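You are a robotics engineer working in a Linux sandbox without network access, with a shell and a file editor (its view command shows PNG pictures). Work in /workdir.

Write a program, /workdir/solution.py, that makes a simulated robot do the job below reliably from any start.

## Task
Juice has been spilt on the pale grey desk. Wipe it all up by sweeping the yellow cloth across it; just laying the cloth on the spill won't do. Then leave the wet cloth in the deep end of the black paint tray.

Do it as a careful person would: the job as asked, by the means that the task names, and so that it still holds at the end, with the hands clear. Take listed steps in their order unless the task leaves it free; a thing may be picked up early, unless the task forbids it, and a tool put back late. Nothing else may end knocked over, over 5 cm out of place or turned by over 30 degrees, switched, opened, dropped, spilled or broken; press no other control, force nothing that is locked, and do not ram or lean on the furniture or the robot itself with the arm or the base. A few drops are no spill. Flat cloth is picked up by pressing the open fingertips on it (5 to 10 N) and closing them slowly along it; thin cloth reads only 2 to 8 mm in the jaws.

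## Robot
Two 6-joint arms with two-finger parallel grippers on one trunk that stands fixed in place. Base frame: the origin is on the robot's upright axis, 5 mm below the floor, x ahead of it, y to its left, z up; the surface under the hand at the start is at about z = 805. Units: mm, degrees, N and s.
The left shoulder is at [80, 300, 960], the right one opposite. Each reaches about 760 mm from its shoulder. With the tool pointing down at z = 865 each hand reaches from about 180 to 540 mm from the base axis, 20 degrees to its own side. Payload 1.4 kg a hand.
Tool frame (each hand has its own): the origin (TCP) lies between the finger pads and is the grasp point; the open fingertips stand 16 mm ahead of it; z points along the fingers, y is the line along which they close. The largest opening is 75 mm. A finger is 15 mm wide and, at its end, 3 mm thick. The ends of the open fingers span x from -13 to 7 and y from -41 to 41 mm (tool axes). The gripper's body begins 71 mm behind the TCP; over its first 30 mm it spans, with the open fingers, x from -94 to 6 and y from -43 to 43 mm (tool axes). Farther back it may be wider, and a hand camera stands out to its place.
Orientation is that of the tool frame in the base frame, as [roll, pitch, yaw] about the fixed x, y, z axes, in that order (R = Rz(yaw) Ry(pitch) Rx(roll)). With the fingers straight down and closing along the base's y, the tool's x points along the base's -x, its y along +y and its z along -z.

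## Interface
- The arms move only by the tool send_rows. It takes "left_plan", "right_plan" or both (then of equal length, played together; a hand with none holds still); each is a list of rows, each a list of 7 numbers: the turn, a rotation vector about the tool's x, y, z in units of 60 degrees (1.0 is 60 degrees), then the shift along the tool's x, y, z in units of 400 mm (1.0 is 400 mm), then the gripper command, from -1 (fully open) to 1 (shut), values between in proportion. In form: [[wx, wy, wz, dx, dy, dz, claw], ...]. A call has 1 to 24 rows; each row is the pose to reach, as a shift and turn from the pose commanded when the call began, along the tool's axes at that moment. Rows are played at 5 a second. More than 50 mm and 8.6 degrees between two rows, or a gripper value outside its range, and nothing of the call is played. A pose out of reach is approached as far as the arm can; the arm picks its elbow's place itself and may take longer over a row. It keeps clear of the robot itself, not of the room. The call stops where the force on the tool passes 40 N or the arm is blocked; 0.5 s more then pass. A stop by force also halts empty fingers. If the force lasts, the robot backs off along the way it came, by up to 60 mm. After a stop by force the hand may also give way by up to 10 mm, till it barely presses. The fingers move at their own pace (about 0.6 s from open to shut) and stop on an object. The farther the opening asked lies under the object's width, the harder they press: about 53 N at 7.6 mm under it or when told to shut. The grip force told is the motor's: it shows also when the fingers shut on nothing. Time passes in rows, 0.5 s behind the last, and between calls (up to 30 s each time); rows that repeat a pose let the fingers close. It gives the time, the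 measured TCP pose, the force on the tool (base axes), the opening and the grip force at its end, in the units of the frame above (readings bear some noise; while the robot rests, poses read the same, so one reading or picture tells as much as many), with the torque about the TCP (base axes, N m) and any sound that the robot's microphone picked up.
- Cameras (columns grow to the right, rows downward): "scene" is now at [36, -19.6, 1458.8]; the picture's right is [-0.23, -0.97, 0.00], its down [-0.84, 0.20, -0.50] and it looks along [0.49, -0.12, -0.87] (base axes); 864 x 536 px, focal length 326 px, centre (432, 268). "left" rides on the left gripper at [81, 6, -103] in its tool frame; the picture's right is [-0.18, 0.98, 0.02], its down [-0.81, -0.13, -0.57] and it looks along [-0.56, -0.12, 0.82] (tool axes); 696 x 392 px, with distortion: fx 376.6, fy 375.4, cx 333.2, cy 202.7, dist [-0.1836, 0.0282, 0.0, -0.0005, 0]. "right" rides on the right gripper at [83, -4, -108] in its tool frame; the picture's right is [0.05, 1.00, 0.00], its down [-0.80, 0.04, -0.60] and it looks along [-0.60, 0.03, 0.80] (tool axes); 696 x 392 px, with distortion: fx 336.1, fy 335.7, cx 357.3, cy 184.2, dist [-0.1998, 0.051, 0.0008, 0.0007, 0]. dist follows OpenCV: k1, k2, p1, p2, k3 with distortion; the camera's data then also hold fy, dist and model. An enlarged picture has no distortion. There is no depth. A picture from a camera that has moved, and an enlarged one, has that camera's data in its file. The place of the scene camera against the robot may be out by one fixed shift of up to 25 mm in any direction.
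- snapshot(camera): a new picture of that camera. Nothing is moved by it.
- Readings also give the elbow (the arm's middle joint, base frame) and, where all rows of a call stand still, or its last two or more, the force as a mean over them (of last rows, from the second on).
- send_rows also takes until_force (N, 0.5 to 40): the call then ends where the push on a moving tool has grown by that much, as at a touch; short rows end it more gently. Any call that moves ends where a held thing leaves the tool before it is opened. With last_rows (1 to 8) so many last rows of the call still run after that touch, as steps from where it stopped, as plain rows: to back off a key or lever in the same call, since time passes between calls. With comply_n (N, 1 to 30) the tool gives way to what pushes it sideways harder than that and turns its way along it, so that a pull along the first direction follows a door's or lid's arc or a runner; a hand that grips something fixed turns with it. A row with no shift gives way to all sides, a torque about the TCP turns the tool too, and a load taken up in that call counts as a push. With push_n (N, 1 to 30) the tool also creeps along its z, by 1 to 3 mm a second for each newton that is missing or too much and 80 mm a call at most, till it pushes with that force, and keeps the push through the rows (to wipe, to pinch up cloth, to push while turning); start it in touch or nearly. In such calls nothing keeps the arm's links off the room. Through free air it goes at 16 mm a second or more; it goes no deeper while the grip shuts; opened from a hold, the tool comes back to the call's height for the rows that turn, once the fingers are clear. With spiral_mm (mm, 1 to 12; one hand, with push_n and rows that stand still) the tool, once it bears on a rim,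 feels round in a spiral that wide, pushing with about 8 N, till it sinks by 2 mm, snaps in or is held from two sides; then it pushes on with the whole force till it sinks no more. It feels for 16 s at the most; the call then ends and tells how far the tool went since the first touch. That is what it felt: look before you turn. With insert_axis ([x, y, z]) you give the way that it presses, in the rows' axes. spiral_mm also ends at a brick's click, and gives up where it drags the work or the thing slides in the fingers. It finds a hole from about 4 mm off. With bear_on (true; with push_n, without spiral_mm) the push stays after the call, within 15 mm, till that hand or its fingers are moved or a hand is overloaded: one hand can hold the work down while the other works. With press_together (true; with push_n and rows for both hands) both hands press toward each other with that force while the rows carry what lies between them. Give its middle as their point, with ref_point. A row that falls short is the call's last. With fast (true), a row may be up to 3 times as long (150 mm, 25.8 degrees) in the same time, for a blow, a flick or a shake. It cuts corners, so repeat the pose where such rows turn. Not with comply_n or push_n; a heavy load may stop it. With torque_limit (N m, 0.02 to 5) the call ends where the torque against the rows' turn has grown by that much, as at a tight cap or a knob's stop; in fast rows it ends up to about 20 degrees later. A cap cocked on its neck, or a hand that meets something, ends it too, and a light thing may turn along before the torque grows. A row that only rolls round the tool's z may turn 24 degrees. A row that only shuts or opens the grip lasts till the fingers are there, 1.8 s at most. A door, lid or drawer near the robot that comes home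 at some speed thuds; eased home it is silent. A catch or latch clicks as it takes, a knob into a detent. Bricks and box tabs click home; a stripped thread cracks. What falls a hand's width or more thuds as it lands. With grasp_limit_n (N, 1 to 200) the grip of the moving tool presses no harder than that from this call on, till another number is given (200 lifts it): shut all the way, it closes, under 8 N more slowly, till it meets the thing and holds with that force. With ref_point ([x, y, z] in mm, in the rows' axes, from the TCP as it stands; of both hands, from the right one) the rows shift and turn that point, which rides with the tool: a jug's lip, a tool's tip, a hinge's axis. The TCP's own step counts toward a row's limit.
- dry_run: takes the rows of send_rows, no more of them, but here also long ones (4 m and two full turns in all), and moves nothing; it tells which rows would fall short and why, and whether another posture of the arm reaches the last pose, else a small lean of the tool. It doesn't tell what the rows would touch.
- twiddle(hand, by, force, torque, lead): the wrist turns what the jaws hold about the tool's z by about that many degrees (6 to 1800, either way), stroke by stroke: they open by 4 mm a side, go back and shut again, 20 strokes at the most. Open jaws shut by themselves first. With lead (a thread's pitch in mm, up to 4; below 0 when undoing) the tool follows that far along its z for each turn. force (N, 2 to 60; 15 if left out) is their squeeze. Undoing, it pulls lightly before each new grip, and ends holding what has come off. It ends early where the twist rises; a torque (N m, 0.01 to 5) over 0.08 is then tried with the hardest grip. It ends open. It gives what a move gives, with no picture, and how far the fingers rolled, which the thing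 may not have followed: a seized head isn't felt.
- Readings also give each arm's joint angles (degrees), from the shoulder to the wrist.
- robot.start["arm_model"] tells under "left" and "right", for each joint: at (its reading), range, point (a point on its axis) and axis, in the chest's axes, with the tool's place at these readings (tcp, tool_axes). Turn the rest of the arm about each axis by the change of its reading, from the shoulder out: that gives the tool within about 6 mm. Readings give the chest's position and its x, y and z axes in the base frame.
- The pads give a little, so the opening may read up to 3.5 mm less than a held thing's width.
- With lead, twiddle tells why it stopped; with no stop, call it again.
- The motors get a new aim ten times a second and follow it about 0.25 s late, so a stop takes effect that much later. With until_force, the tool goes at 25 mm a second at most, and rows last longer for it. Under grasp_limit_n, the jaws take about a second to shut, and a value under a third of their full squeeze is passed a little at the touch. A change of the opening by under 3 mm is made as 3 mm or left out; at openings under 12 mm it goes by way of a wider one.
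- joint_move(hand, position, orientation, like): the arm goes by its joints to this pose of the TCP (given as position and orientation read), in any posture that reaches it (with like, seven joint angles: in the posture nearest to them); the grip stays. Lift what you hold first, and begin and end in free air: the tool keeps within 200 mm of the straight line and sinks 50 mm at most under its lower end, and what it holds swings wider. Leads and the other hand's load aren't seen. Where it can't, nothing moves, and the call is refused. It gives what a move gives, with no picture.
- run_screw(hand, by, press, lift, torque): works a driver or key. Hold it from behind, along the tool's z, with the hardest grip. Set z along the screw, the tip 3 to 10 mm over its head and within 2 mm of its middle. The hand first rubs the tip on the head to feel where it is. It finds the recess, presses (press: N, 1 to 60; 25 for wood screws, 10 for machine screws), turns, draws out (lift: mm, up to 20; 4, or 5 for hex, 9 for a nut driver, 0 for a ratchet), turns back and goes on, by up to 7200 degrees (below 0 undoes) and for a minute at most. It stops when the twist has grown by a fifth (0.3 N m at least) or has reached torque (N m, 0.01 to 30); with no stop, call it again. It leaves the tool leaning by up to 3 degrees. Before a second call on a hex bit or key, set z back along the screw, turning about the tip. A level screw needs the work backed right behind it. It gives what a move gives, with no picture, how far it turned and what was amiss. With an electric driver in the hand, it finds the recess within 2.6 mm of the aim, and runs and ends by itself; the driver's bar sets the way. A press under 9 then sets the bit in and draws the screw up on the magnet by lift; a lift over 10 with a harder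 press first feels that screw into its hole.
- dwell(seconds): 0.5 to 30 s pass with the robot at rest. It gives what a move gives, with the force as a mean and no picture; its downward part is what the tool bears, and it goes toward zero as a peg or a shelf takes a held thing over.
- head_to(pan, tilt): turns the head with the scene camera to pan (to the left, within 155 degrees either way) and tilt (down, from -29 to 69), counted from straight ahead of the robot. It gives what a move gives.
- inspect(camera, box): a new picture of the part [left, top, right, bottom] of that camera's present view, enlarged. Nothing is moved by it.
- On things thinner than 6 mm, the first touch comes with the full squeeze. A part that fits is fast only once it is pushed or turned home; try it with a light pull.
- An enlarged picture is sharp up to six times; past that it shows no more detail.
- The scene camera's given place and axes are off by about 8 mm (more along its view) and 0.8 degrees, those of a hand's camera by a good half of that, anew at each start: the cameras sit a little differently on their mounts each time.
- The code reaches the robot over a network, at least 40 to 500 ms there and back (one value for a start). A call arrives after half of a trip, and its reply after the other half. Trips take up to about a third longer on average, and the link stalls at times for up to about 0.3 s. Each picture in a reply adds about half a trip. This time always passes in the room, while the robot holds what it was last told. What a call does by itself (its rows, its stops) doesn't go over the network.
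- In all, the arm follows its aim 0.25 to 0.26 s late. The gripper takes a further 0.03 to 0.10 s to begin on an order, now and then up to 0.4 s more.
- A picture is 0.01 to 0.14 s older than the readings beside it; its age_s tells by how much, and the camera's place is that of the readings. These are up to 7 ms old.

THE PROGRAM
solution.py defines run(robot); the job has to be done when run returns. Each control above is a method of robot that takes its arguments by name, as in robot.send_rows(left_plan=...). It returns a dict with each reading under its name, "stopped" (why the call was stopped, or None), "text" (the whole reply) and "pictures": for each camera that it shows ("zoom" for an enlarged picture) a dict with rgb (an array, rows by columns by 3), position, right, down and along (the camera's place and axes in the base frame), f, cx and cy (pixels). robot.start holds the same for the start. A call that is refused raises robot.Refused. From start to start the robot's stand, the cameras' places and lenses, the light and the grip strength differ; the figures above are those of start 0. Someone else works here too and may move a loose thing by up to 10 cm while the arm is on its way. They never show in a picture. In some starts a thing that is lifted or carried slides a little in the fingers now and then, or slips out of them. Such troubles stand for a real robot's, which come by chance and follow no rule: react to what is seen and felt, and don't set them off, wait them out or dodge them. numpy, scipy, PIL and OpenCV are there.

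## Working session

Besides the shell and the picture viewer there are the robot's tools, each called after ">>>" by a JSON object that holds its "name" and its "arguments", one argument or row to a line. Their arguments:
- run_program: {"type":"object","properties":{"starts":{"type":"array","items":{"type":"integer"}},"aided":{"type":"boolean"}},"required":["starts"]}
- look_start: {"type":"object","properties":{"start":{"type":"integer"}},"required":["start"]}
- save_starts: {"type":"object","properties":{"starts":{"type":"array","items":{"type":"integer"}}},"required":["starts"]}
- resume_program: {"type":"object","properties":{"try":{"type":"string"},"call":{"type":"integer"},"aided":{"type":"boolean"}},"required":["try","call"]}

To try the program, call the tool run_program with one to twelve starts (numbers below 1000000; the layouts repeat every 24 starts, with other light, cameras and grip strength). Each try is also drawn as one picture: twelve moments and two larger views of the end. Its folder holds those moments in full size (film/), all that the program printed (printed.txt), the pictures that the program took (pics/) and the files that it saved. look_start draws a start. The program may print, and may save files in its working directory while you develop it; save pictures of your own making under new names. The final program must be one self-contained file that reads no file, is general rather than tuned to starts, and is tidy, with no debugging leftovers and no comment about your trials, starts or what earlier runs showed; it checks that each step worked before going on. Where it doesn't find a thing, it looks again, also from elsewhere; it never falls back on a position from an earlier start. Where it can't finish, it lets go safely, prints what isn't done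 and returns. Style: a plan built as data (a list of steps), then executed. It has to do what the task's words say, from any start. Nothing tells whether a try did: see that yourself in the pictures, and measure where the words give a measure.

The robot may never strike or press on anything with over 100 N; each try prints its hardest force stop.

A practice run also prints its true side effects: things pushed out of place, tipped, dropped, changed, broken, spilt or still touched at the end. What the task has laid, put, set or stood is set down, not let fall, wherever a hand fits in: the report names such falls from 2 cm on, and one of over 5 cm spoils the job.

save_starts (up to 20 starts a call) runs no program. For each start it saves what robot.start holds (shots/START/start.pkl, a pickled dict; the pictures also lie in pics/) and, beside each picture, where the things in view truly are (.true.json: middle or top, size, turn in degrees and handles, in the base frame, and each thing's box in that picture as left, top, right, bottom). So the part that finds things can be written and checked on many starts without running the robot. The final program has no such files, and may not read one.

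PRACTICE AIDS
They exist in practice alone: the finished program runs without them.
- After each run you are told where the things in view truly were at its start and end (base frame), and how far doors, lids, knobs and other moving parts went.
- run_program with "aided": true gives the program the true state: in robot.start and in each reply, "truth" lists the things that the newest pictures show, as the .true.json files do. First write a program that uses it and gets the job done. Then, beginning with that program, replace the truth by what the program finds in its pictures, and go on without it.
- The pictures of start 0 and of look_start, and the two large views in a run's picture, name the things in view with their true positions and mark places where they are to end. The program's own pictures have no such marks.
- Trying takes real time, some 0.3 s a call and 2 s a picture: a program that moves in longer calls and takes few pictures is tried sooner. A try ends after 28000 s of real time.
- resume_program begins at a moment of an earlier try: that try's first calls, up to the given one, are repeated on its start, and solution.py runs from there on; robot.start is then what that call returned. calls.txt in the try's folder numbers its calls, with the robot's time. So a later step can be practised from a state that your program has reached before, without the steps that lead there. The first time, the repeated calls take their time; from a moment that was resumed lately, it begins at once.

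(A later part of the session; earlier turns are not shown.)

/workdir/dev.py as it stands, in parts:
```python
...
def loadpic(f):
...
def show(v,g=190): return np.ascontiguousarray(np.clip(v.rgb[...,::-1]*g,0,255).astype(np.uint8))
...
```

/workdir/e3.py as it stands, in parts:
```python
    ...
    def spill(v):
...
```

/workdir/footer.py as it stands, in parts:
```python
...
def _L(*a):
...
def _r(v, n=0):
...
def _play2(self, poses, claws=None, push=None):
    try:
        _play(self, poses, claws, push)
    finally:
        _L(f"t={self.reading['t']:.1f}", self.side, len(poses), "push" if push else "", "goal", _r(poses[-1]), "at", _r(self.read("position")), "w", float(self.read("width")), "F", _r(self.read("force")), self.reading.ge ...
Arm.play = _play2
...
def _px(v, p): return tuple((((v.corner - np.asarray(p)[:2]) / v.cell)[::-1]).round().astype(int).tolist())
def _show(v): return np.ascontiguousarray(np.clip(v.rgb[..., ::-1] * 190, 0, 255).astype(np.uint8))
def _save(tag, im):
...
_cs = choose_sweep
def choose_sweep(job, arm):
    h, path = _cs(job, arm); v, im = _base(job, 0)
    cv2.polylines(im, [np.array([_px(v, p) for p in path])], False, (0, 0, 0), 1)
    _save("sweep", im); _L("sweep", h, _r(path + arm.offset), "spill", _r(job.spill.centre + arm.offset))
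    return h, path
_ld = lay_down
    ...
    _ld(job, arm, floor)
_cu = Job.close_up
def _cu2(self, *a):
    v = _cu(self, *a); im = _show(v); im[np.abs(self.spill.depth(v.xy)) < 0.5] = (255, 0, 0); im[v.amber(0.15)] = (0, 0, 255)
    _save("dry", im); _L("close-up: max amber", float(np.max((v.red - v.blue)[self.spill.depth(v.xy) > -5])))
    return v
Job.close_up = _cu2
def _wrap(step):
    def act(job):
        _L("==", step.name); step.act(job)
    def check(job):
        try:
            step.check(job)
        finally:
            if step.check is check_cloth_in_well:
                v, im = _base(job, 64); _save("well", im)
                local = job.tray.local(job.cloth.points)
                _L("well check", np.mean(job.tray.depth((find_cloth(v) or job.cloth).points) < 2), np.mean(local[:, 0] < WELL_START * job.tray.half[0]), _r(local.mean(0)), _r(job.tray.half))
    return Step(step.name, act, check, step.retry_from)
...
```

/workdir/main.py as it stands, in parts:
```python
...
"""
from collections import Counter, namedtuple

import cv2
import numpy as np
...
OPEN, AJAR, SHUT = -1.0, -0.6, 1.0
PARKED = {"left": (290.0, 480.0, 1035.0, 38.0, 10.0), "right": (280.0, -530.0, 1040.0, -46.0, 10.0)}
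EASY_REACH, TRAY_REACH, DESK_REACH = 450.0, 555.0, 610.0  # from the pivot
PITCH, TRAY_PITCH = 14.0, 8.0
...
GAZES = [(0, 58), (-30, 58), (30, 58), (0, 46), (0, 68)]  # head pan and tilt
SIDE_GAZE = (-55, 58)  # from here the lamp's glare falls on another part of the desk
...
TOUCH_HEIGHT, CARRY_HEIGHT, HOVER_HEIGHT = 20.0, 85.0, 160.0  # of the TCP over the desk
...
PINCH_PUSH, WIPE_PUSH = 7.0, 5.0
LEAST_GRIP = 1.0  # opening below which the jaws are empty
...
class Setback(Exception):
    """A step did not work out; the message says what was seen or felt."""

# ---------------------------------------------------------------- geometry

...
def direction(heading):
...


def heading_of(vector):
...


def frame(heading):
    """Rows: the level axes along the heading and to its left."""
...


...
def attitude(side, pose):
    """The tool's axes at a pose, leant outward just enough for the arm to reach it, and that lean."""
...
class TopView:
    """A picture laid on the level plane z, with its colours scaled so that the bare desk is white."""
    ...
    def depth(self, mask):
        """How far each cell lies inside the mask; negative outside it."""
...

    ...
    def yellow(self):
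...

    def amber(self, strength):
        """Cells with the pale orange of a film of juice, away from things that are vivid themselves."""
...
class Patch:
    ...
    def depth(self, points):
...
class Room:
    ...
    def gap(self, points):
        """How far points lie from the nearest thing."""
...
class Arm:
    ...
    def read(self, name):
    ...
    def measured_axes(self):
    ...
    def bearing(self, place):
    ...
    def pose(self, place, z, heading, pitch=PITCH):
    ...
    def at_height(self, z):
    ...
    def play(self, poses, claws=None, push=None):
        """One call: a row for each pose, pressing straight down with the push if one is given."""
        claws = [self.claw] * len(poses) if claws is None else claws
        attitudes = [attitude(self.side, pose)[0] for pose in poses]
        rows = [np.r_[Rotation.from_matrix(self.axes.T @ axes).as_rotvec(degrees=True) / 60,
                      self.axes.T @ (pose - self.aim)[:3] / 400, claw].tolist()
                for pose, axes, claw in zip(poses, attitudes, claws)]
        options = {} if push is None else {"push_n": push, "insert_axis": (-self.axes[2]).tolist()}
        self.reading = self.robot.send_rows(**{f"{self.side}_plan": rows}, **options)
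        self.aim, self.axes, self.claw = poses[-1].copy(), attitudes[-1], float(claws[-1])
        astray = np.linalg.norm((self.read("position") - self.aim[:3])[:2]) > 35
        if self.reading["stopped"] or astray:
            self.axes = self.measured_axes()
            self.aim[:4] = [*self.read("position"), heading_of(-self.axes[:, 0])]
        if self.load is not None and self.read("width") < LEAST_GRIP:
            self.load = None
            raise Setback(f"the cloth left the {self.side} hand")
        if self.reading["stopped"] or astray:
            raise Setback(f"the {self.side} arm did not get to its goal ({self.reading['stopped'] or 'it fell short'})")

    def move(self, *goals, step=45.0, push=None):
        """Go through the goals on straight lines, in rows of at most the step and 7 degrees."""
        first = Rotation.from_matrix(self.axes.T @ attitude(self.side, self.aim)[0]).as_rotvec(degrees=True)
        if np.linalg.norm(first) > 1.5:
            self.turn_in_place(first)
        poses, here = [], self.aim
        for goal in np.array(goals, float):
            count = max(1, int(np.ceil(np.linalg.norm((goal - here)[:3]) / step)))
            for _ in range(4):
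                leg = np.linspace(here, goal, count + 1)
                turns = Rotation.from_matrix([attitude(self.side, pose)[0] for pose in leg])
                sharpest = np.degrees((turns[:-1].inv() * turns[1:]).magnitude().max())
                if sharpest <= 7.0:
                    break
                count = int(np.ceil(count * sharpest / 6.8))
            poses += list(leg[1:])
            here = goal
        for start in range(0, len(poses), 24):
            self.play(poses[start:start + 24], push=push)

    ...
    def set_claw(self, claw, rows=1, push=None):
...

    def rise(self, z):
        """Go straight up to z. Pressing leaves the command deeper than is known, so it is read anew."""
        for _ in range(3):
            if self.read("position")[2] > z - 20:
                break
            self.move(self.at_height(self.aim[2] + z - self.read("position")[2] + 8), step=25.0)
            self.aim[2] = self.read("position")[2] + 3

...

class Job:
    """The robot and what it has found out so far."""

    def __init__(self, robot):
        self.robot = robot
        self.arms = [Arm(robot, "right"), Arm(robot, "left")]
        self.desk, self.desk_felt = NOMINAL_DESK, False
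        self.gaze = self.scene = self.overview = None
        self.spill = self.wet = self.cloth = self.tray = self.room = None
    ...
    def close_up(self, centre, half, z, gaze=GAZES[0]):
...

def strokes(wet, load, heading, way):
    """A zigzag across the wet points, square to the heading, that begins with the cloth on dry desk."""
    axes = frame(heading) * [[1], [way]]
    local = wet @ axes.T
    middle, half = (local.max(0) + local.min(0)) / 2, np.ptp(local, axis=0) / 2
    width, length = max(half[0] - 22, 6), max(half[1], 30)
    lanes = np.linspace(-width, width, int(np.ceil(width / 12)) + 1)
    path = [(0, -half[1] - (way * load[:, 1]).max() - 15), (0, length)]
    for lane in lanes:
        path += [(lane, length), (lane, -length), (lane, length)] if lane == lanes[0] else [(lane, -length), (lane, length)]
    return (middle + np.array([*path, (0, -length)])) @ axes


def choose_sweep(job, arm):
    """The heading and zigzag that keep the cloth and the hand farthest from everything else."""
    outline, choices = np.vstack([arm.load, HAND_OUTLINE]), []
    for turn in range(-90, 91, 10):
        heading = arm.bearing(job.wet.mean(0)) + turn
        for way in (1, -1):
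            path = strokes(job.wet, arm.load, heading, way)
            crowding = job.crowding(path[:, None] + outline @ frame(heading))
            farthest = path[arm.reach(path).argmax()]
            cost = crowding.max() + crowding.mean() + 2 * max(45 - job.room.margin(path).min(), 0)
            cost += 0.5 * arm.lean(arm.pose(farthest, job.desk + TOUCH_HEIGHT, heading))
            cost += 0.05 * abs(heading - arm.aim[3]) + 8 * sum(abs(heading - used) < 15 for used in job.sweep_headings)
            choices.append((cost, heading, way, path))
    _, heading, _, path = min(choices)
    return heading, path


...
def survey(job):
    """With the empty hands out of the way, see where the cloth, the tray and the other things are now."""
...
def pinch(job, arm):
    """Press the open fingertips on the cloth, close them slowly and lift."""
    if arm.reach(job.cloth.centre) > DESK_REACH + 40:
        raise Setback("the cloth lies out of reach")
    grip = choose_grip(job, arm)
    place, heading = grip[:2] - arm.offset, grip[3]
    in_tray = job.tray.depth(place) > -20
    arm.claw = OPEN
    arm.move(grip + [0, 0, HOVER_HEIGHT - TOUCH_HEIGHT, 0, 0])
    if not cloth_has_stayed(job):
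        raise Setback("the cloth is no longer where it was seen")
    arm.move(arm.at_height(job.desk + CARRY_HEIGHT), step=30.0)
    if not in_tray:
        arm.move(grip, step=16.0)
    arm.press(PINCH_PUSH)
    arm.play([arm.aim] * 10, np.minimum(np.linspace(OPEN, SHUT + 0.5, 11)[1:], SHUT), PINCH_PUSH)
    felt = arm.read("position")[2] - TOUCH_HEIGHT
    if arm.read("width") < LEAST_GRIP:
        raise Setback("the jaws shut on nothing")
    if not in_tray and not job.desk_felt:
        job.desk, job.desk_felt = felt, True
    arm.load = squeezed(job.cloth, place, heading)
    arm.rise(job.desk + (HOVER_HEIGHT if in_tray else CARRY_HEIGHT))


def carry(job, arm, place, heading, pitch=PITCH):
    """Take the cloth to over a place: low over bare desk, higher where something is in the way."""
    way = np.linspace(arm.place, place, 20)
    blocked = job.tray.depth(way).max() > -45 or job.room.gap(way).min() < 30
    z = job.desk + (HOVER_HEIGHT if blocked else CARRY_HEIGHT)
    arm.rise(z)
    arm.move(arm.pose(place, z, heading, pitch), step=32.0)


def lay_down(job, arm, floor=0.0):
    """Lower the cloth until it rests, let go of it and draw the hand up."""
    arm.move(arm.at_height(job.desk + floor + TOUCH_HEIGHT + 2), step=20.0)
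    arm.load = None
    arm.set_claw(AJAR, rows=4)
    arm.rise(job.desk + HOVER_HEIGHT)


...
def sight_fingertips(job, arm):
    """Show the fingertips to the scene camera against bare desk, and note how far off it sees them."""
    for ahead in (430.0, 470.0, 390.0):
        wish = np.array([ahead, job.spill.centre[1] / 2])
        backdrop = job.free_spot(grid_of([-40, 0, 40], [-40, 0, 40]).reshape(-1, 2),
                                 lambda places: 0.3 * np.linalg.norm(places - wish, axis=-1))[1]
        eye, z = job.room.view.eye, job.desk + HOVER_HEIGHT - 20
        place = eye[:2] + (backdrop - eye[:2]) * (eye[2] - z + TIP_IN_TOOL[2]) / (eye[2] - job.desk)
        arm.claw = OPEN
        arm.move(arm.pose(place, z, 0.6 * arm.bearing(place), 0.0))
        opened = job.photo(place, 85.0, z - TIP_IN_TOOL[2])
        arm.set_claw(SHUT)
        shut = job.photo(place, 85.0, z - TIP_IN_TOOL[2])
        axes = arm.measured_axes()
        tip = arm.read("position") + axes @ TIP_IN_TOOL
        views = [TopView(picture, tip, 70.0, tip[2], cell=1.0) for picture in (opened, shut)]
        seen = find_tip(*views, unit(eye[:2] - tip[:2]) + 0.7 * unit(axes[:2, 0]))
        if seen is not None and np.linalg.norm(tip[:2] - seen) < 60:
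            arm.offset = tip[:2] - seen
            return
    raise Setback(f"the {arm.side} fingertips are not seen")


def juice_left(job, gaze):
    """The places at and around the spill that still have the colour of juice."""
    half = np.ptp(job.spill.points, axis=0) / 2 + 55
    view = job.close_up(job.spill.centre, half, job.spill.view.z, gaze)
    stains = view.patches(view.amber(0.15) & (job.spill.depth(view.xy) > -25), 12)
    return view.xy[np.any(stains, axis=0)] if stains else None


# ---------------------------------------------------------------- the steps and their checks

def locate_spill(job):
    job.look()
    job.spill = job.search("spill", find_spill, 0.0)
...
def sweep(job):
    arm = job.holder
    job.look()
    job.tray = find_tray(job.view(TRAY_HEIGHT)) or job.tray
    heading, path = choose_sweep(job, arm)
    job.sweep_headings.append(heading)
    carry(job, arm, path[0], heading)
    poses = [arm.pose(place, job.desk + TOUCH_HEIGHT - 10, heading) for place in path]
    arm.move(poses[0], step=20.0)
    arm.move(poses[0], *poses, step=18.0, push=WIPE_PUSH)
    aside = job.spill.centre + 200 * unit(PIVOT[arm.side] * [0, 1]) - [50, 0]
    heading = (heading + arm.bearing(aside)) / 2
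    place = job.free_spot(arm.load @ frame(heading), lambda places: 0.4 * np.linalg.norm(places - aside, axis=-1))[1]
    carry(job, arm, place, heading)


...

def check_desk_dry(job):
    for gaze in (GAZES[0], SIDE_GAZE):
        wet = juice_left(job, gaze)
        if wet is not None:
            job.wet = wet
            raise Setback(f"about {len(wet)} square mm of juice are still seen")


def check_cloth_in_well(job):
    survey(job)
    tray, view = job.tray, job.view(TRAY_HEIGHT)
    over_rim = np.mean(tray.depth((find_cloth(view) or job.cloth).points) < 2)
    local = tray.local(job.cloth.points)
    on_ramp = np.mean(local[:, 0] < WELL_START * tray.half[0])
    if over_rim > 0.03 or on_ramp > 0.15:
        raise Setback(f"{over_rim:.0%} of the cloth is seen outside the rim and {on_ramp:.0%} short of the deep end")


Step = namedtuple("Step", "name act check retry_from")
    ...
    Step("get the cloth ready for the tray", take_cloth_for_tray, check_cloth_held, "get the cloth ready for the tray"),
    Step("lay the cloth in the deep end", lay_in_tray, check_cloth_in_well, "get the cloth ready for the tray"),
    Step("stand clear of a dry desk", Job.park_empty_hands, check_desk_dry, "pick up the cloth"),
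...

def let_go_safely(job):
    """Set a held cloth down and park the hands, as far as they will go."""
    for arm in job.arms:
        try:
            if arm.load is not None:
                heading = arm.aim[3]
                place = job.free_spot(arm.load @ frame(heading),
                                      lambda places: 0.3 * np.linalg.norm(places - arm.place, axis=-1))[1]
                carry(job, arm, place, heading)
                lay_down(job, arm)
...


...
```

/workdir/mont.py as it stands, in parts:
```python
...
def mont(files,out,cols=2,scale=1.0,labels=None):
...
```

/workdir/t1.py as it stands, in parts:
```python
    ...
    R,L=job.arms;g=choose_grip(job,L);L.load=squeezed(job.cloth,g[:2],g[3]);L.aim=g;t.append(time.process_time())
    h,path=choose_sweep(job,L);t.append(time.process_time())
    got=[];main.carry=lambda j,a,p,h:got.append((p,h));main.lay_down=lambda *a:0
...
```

View /workdir/runs/007_start17/film.png

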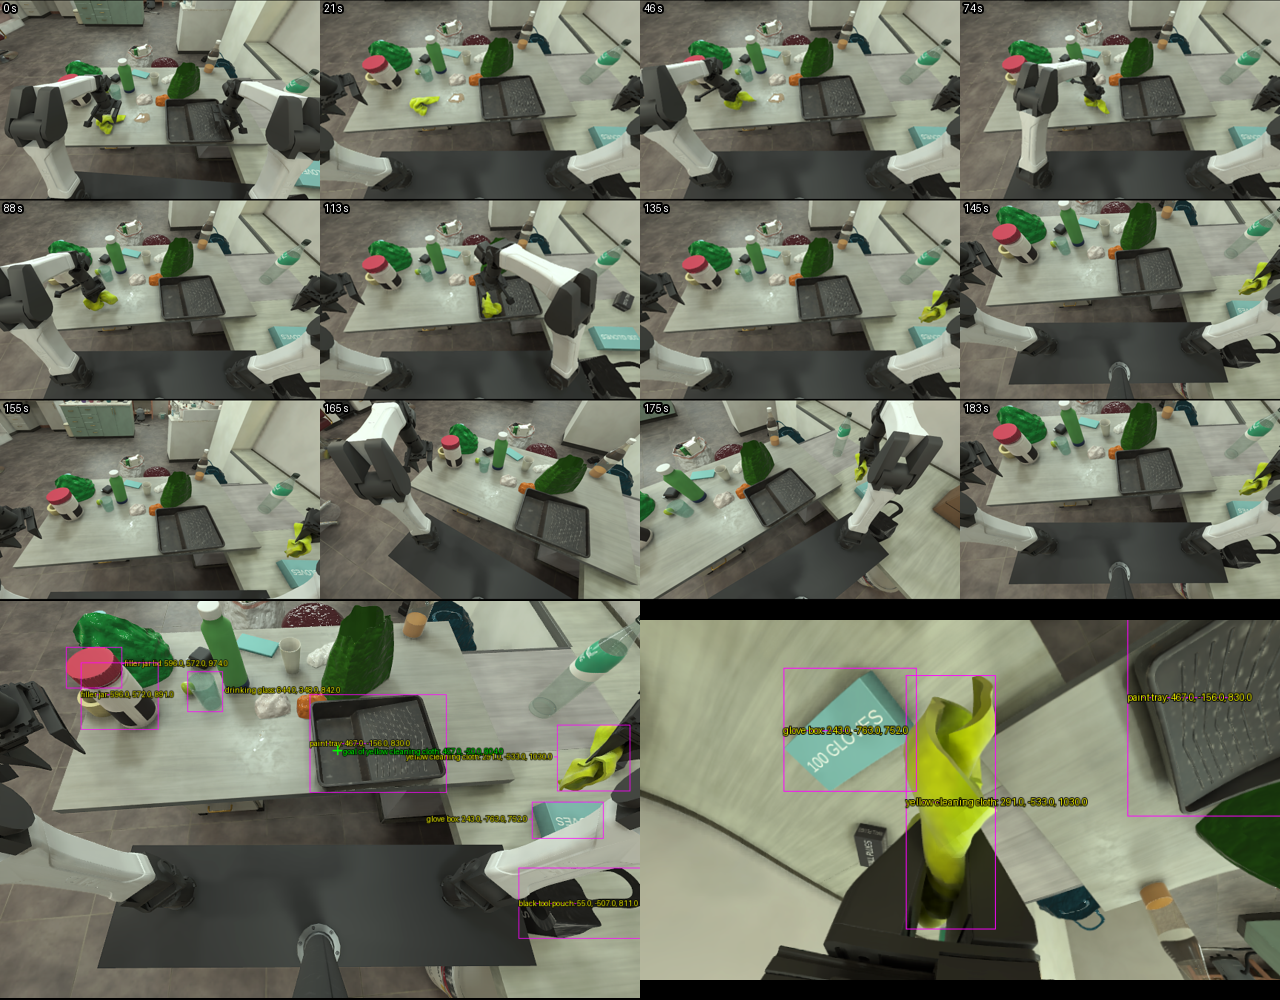

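```bash
cd /workdir && ls runs/007_start17 | tr '\n' ' '; sed -n 55,70p runs/007_start17/calls.txt | cut -c1-250; python -c "
from mont import *;import glob
F=sorted(glob.glob('runs/007_start17/dbg*'))+sorted(glob.glob('runs/007_start0/dbg*'))[:2]
mont(F,'view/a.png',2,1.1,[f[9:] for f in F])"
```

```text
calls.txt dbg_01_grip.png dbg_02_sweep.png dbg_03_sweep.png dbg_04_dry.png dbg_05_dry.png dbg_06_bed.png dbg_07_well.png dbg_08_grip.png film film.png log.txt pics printed.txt solution.py 55 103.9 s send_rows
56 105.0 s send_rows
57 106.0 s send_rows
58 109.3 s send_rows
59 109.5 s inspect
60 113.3 s send_rows
61 113.6 s inspect
62 115.0 s send_rows
63 117.0 s send_rows
64 118.9 s send_rows
65 120.8 s send_rows
66 122.8 s send_rows
67 124.7 s send_rows
68 127.8 s send_rows
69 129.3 s send_rows
70 131.2 s send_rows
```

View /workdir/view/a.png

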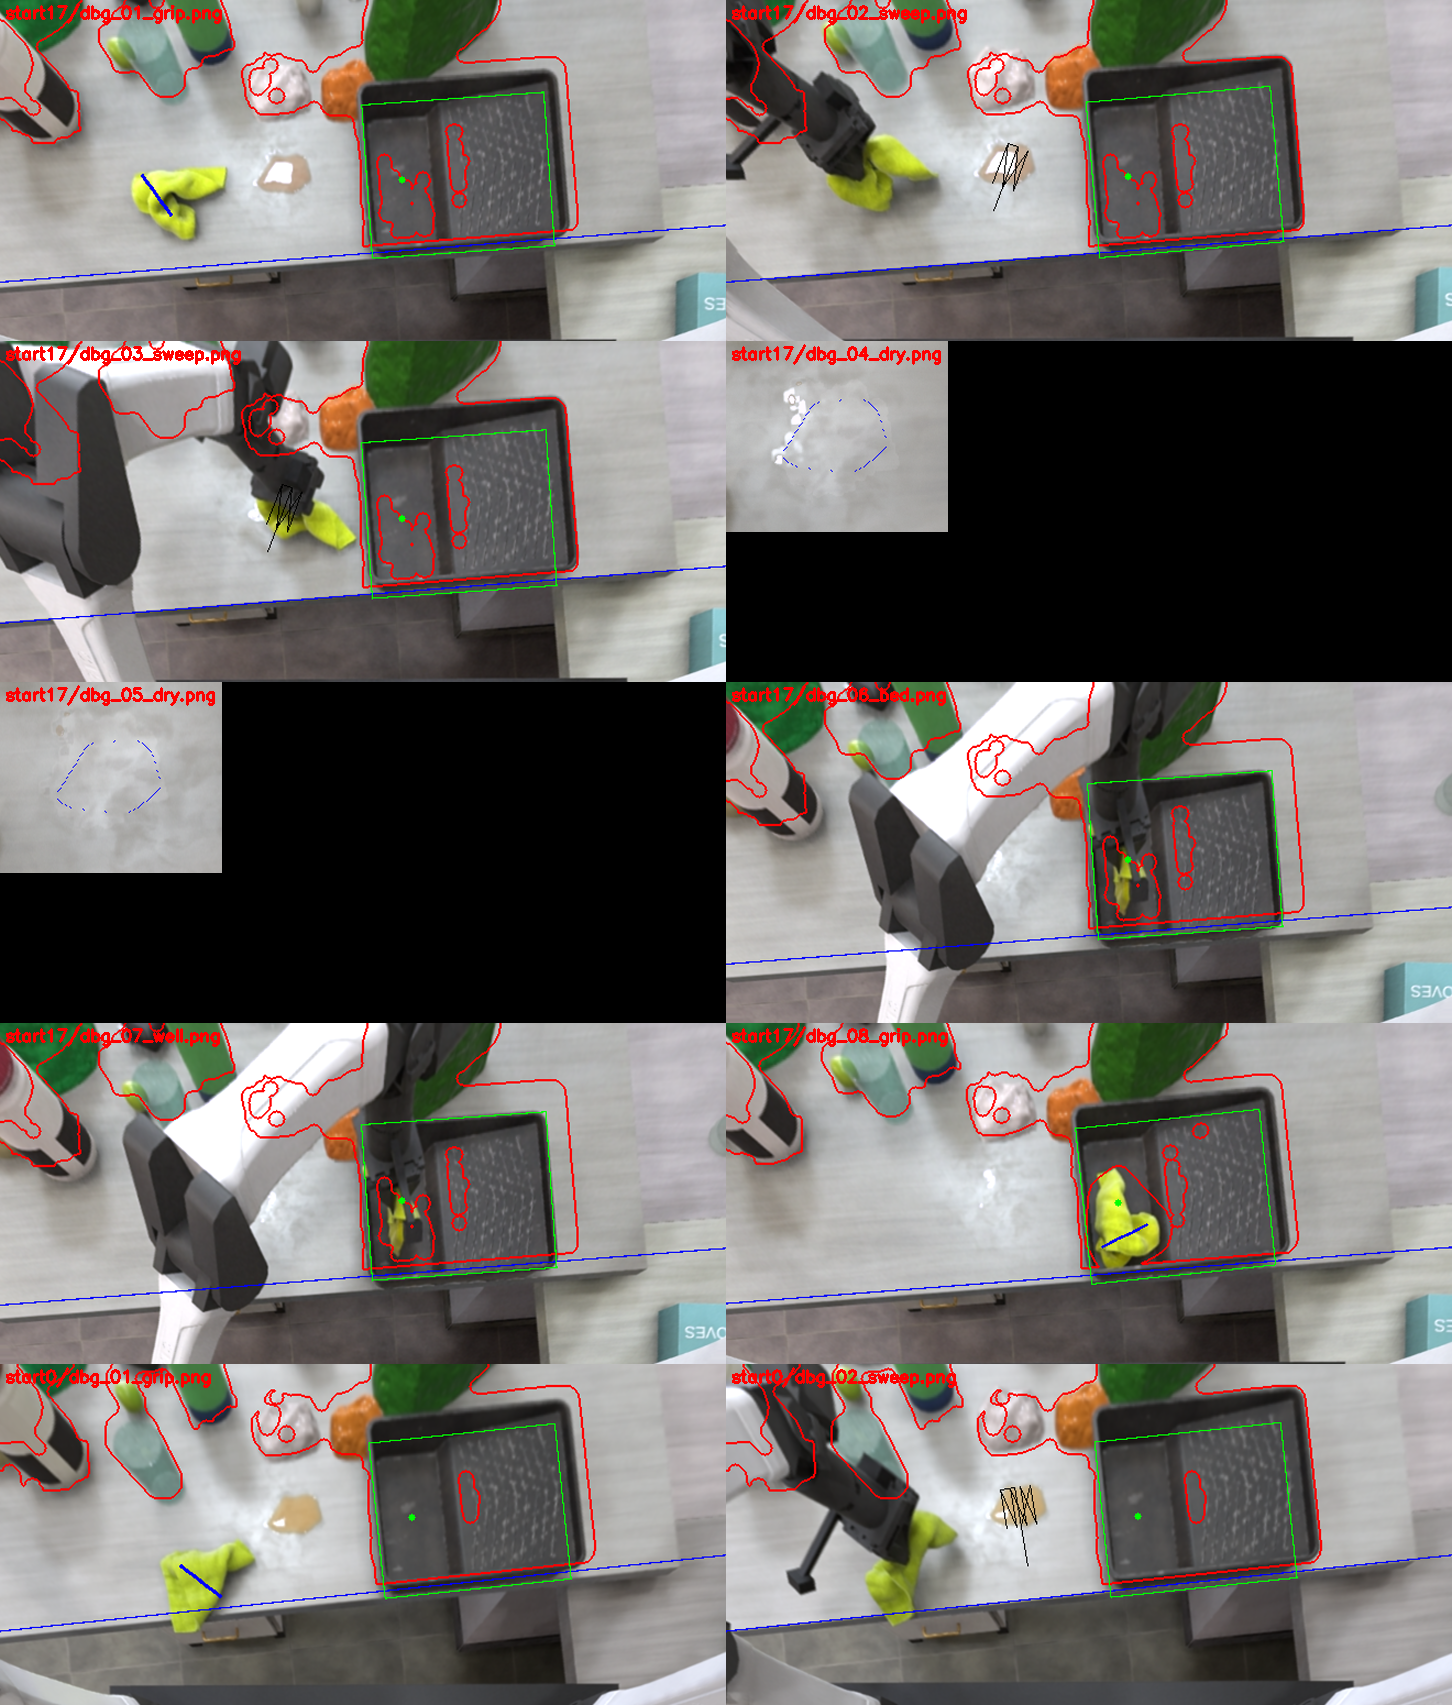

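```bash
cd /workdir && ls runs/007_start17/pics/*zoom.png | sed 's/.*\///' | tr '\n' ' '; cat > t2.py <<'E'
from dev import *
from main import *
import sys
r=sys.argv[1];c=np.array(eval(sys.argv[2]),float);ims=[];lab=[]
for n in sys.argv[3].split(','):
    p=loadpic(f'runs/{r}/pics/{int(n):03d}_zoom.png');v=TopView(p,c,np.array([90,105.]),805,cell=0.6)
    a=cv2.GaussianBlur(v.red-v.blue,(0,0),1.5)
    ims.append(np.vstack([show(v),cv2.applyColorMap(np.clip(a/0.2*200+40,0,255).astype(np.uint8),cv2.COLORMAP_JET)]));lab.append(n)
mont(ims,'view/a.png',5,1,lab)
E
grep inspect runs/007_start17/calls.txt | tr '\n' ';'
```

```text
008_zoom.png 011_zoom.png 013_zoom.png 017_zoom.png 019_zoom.png 022_zoom.png 024_zoom.png 034_zoom.png 041_zoom.png 053_zoom.png 057_zoom.png 060_zoom.png 064_zoom.png 075_zoom.png 078_zoom.png 091_zoom.png 093_zoom.png 096_zoom.png 099_zoom.png 102_zoom.png 105_zoom.png 108_zoom.png 109_zoom.png 112_zoom.png 115_zoom.png 118_zoom.png 121_zoom.png 124_zoom.png 125_zoom.png 128_zoom.png 131_zoom.png 134_zoom.png 137_zoom.png 140_zoom.png 141_zoom.png 144_zoom.png 147_zoom.png 150_zoom.png 153_zoom.png 7 9.1 s inspect;9 14.8 s inspect;11 16.5 s inspect;14 24.3 s inspect;16 26.0 s inspect;18 29.3 s inspect;20 33.9 s inspect;27 46.7 s inspect;32 62.4 s inspect;41 83.4 s inspect;44 85.9 s inspect;47 88.5 s inspect;50 94.7 s inspect;59 109.5 s inspect;61 113.6 s inspect;72 134.6 s inspect;73 135.4 s inspect;76 137.8 s inspect;79 140.4 s inspect;82 142.8 s inspect;85 145.0 s inspect;88 147.1 s inspect;89 147.9 s inspect;92 150.3 s inspect;95 152.9 s inspect;98 155.3 s inspect;101 157.6 s inspect;104 159.7 s inspect;105 160.5 s inspect;108 162.8 s inspect;111 165.4 s inspect;114 167.7 s inspect;117 170.0 s inspect;120 172.1 s inspect;121 173.0 s inspect;124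 175.3 s inspect;127 177.9 s inspect;130 180.3 s inspect;133 182.5 s inspect;
```

```bash
cd /workdir && python t2.py 007_start17 "[466,146]" 22,53,57,75,91,99,102,109,141,150
```

```text
(no output)
```

View /workdir/view/a.png

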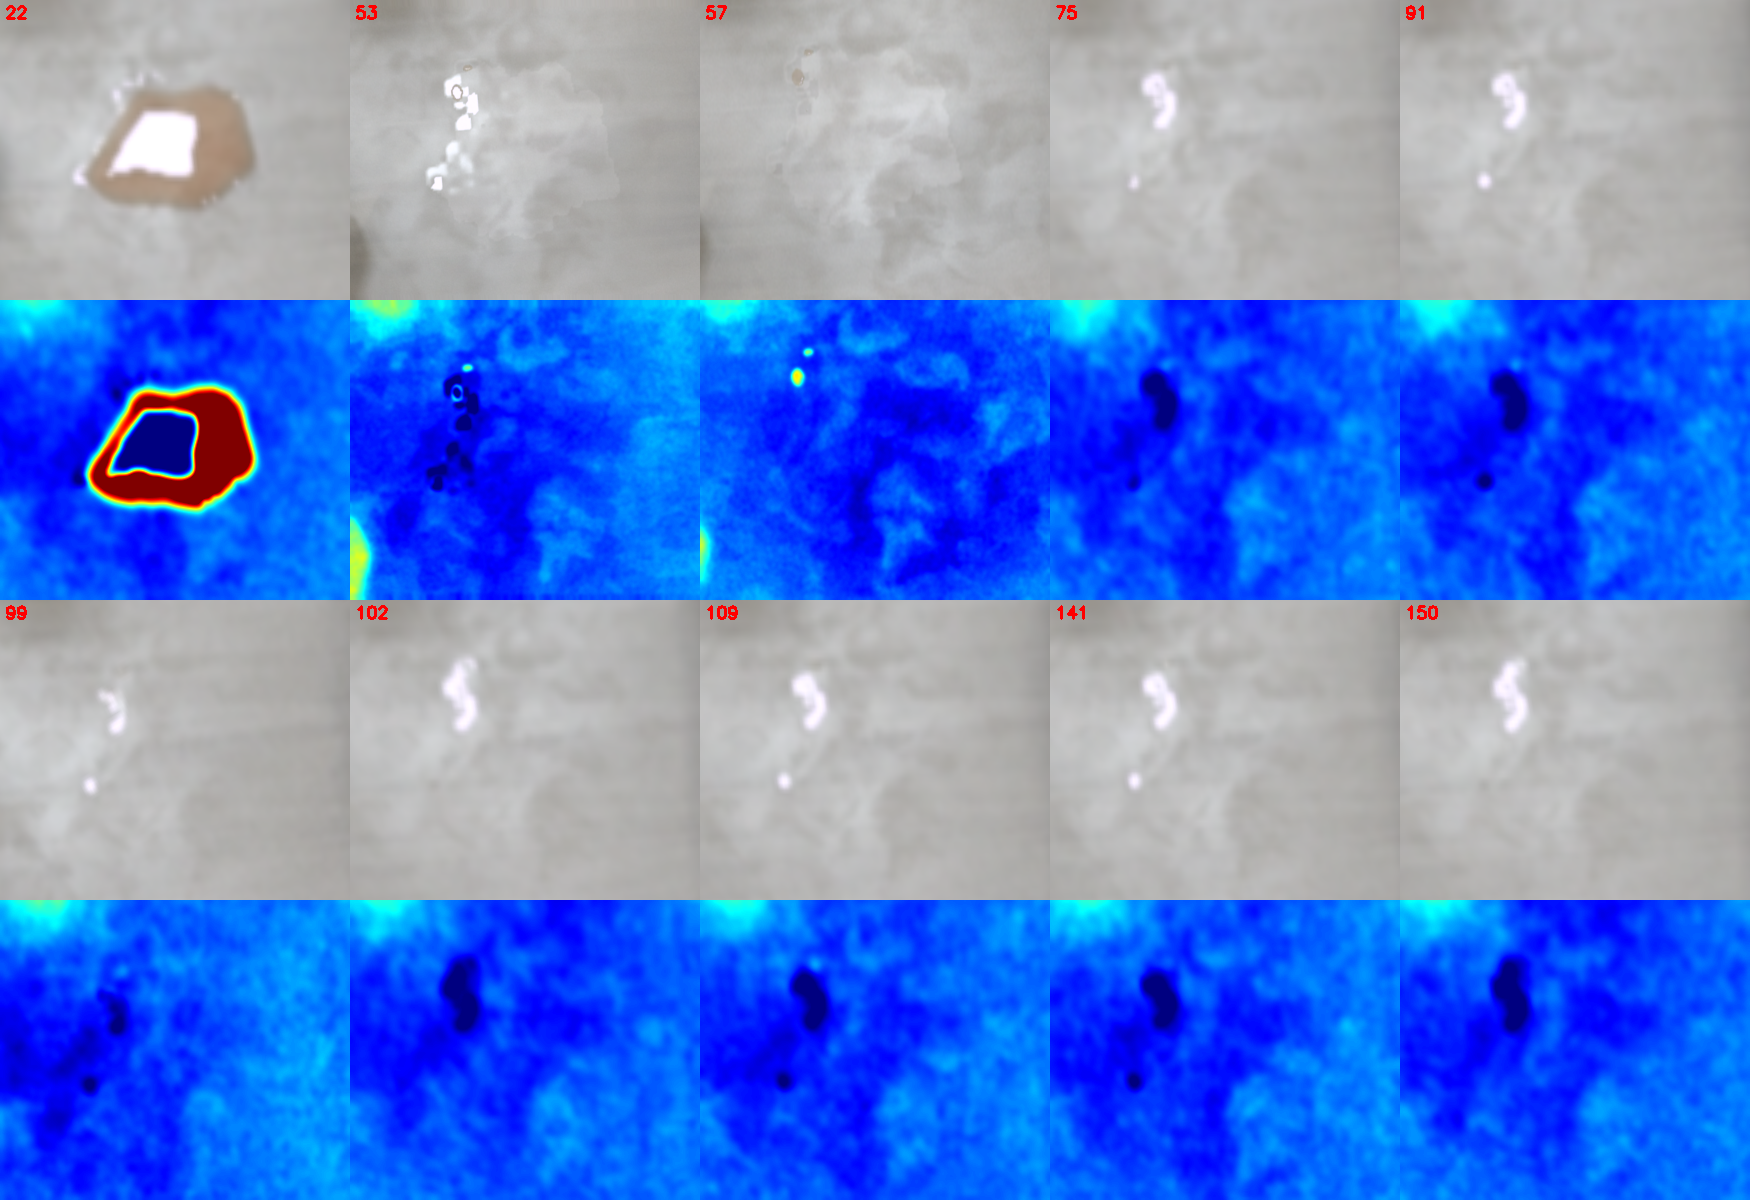

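```bash
cd /workdir && python - <<'E'
s=open('main.py').read()
def rep(old,new):
    global s
    assert s.count(old)==1,(s.count(old),old)
    s=s.replace(old,new)
def between(a,b,new):
    global s
    i=s.index(a);j=s.index(b,i);s=s[:i]+new+s[j:]
rep("EASY_REACH, TRAY_REACH, DESK_REACH = 450.0, 555.0, 610.0  # from the pivot","EASY_REACH, DESK_REACH = 450.0, 610.0  # from the pivot\nSPLAY, DRAG = 16.0, 18.0  # how far a pressing hand gives outward, and how far it trails when it slides")
between("        astray = np.linalg.norm","    def move(self",'''        astray = np.linalg.norm((self.read("position") - self.aim[:3])[:2]) > (35 if push is None else 75)
        if self.reading["stopped"] or astray:
            self.recount()
        if self.load is not None and self.read("width") < LEAST_GRIP:
            self.load = None
            raise Setback(f"the cloth left the {self.side} hand")
        if self.reading["stopped"] or astray:
            raise Setback(f"the {self.side} arm did not get to its goal ({self.reading['stopped'] or 'it fell short'})")

    def recount(self, sag=0.0, twist=0.0):
        """Count from the measured pose, if it is more than the sag or twist off the pose kept."""
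        if np.linalg.norm(self.read("position") - self.aim[:3]) > sag:
            self.aim[:3] = self.read("position")
        if np.degrees(Rotation.from_matrix(self.axes.T @ self.measured_axes()).magnitude()) > twist:
            self.axes = self.measured_axes()
            self.aim[3] = heading_of(-self.axes[:, 0])

''')
between("    def rise(self","class Job",'''    def gather(self, push):
        """Shut the jaws slowly while pressing; the call may be cut short where the cloth shifts in them."""
        with suppress(Setback):
            self.set_claw(SHUT, rows=8, push=push)
        self.set_claw(SHUT, rows=2, push=push)

    def travel(self, goal, step=45.0):
        """Move to a pose in free air."""
        self.move(goal, step=step)
        self.recount(sag=13.0, twist=4.5)

    def rise(self, z):
        """Go straight up to z, by the readings: pressing leaves the command deeper than is known."""
        for _ in range(3):
            if self.read("position")[2] > z - 20:
                break
            self.travel(self.at_height(self.aim[2] + z - self.read("position")[2] + 8), step=25.0)
            self.aim[2] = self.read("position")[2] + 3

    def park(self, safe_z):
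        if np.linalg.norm(self.aim - PARKED[self.side]) > 20:
            if self.claw > AJAR and self.read("width") >= LEAST_GRIP:
                self.set_claw(AJAR)
            self.rise(safe_z)
            self.travel(PARKED[self.side])


''')
rep("from collections import Counter, namedtuple\n","from collections import Counter, namedtuple\nfrom contextlib import suppress\n")
rep("    arm.play([arm.aim] * 10, np.minimum(np.linspace(OPEN, SHUT + 0.5, 11)[1:], SHUT), PINCH_PUSH)\n","    arm.gather(PINCH_PUSH)\n")
rep("arm.move(grip + [0, 0, HOVER","arm.travel(grip + [0, 0, HOVER")
rep("arm.move(arm.at_height(job.desk + CARRY_HEIGHT), step=30.0)","arm.move(grip + [0, 0, CARRY_HEIGHT - TOUCH_HEIGHT, 0, 0], step=30.0)")
rep("arm.move(arm.pose(place, z, heading, pitch), step=32.0)","arm.travel(arm.pose(place, z, heading, pitch), step=32.0)")
rep("arm.move(arm.pose(place, z, 0.6 * arm.bearing(place), 0.0))","arm.travel(arm.pose(place, z, 0.6 * arm.bearing(place), 0.0))")
between("def strokes","def choose_sweep",'''def strokes(wet, load, heading, way):
    """Two zigzags square to the heading: from dry desk across the wet points, then wider for the smears."""
    axes = frame(heading) * [[1], [way]]
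    local = wet @ axes.T
    middle, half = (local.max(0) + local.min(0)) / 2, np.maximum(np.ptp(local, axis=0) / 2, (16, 14))
    rounds = [[(0, -half[1] - (way * load[:, 1]).max() - 15), (0, half[1] + DRAG - 10)], []]
    for path, spread, margin in zip(rounds, (0.55, -1.1), (-4, 12)):
        width, length = spread * half[0], half[1] + DRAG + margin
        for lane in np.linspace(-width, width, int(abs(width) / 16) + 2):
            path += [(lane, length), (lane, -length)]
    return [(middle + np.array(path)) @ axes for path in rounds]


''')
rep('''            path = strokes(job.wet, arm.load, heading, way)
''','''            rounds = strokes(job.wet, arm.load, heading, way)
            path = np.vstack(rounds)
''')
rep('''            choices.append((cost, heading, way, path))
    _, heading, _, path = min(choices)
    return heading, path''','''            choices.append((cost, heading, way, rounds))
    _, heading, _, rounds = min(choices)
    return heading, rounds''')
rep("The heading and zigzag that keep","The heading and zigzags that keep")
between("    heading, path = choose_sweep(job, arm)","    aside = ",'''    heading, rounds = choose_sweep(job, arm)
    job.sweep_headings.append(heading)
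    splay = SPLAY * direction(arm.bearing(job.wet.mean(0)))
    soaking, drying = ([arm.pose(place - splay, job.desk + TOUCH_HEIGHT - 10, heading) for place in path]
                       for path in rounds)
    carry(job, arm, rounds[0][0] - splay, heading)
    arm.move(soaking[0], step=20.0)
    arm.move(*soaking, step=12.0, push=WIPE_PUSH)
    arm.move(*drying, step=22.0, push=WIPE_PUSH)
''')
rep('''    """Lower the cloth until it rests, let go of it and draw the hand up."""''','''    """Lower the cloth until it rests and let go of it."""''')
rep('''    arm.set_claw(AJAR, rows=4)
    arm.rise(job.desk + HOVER_HEIGHT)
''','''    arm.set_claw(AJAR, rows=4)
''')
s=s.replace("TRAY_REACH","EASY_REACH")
between("def juice_left","# ------",'''def juice_left(job, gaze):
    """The places around the spill that have the colour of juice: plainly, and plainly or faintly."""
    view = job.close_up(job.spill.centre, np.array([120.0, 150.0]), job.spill.view.z, gaze)
    bare = (job.room.gap(view.xy) > 12) & (job.room.margin(view.xy) > 12) & (view.depth(view.yellow()) < -20)
    tint = cv2.GaussianBlur(view.red - view.blue, (0, 0), 1.0)
    around = cv2.medianBlur(np.uint8(np.clip(128 + 256 * tint, 0, 255)), 41) / 256 - 0.5
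    plain = bare & view.amber(0.18)
    faint = bare & (tint - around > 0.07) & (view.light > 0.6) & (job.spill.depth(view.xy) > -45)
    return [view.xy[ndimage.binary_opening(mask)] for mask in (plain, plain | faint)]


''')
between("def check_desk_dry","def check_cloth_in_well",'''def check_desk_dry(job):
    """Faint specks count as juice until they have outlasted three sweeps."""
    for gaze in (GAZES[0], SIDE_GAZE):
        plain, faint = juice_left(job, gaze)
        if len(plain) > 25 or (len(faint) > 15 and len(job.sweep_headings) < 3):
            job.wet = faint
            raise Setback(f"about {len(faint)} square mm of juice are still seen")


def check_cloth_released(job):
    if job.holder is not None or job.nearest_hand(job.tray.well).read("width") < 40:
        raise Setback("the jaws have not opened")


''')
rep("def check_cloth_in_well(job):\n    survey(job)\n","def check_cloth_in_well(job):\n")
rep('''    if job.holder is not None or job.nearest_hand(job.tray.well).read("width") < 40:
''','''    if any(job.tray.depth(arm.place) > 0 and arm.read("width") < 40 for arm in job.arms):
''')
between('    Step("lay the cloth in the deep end"',"]\n\n\ndef let_go",'''    Step("lay the cloth in the deep end", lay_in_tray, check_cloth_released, "get the cloth ready for the tray"),
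    Step("take the hands away", Job.park_empty_hands, check_hands_clear, "take the hands away"),
    Step("see that the cloth lies well", survey, check_cloth_in_well, "get the cloth ready for the tray"),
    Step("see that the desk is still dry", Job.park_empty_hands, check_desk_dry, "pick up the cloth"),
''')
open('main.py','w').write(s)
f=open('footer.py').read()
f=f.replace("h, path = _cs(job, arm); v","h, rounds = _cs(job, arm); path = np.vstack(rounds); v").replace("    return h, path","    return h, rounds").replace('h, _r(path + arm.offset),','round(h), len(path),')
f=f.replace('''self.reading.get("stopped") or "")''','''"tw", _r(np.degrees(Rotation.from_matrix(attitude(self.side, poses[-1])[0].T @ self.measured_axes()).magnitude()), 1), self.reading.get("stopped") or "", [l for l in self.reading["text"].split("\\n") if "short" in l or "reach" in l] or "")''')
i=f.index("_cu = Job.close_up");j=f.index("def _wrap")
f=f[:i]+'''_cu = Job.close_up
_last = [None]
def _cu2(self, *a):
    _last[0] = _cu(self, *a)
    return _last[0]
Job.close_up = _cu2
_jl = juice_left
def juice_left(job, gaze):
    plain, faint = _jl(job, gaze); v = _last[0]; im = _show(v)
    im[np.abs(job.spill.depth(v.xy)) < 0.5] = (255, 0, 0)
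    for p in faint: cv2.circle(im, _px(v, p), 0, (0, 0, 255), -1)
    _save("dry", im); _L("close-up", len(plain), len(faint))
    return plain, faint
'''+f[j:]
open('footer.py','w').write(f)
E
cat main.py footer.py > solution.py; sed -i 's/h,path=choose_sweep(job,L);/h,path=choose_sweep(job,L);path=np.vstack(path);/' t1.py; python t1.py | cut -c1-80
```

```text
0 [511. 126.] 5448 grip [376. 296. 825. -40.  14.] sweep -91 63 well [493. -89.]
2 [430.  22.] 5316 grip [344. 248. 825. -30.  14.] sweep -17 66 well [ 392. -191
3 [478. 125.] 5636 grip [400. 336. 825. -25.  14.] sweep -83 52 well [477. -96.]
6 [435. -43.] 5544 grip [360. 240. 825. -31.  14.] sweep -2 60 well [ 375. -256.
7 [540.  87.] 5708 grip [536. 256. 825.  25.  14.] sweep -4 35 well [ 490. -123.
9 [523.  37.] 5400 grip [536. 224. 825. -60.  14.] sweep -90 71 well [ 477. -164
12 [538. 111.] 6124 grip [488. 240. 825. -28.  14.] sweep -112 53 well [ 533. -1
13 [494.  10.] 5624 grip [448. 232. 825. -11.  14.] sweep 6 73 well [ 449. -204.
16 [502.  65.] 4756 grip [416. 280. 825. -34.  14.] sweep -88 47 well [ 455. -14
17 [466. 146.] 4604 grip [416. 376. 825. -54.  14.] sweep -91 55 well [445. -69.
19 [510.  54.] 5208 grip [400. 232. 825.  -6.  14.] sweep -109 34 well [ 460. -1
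21 [486.  30.] 4884 grip [456. 248. 825. -39.  14.] sweep -92 22 well [ 529. -29
```

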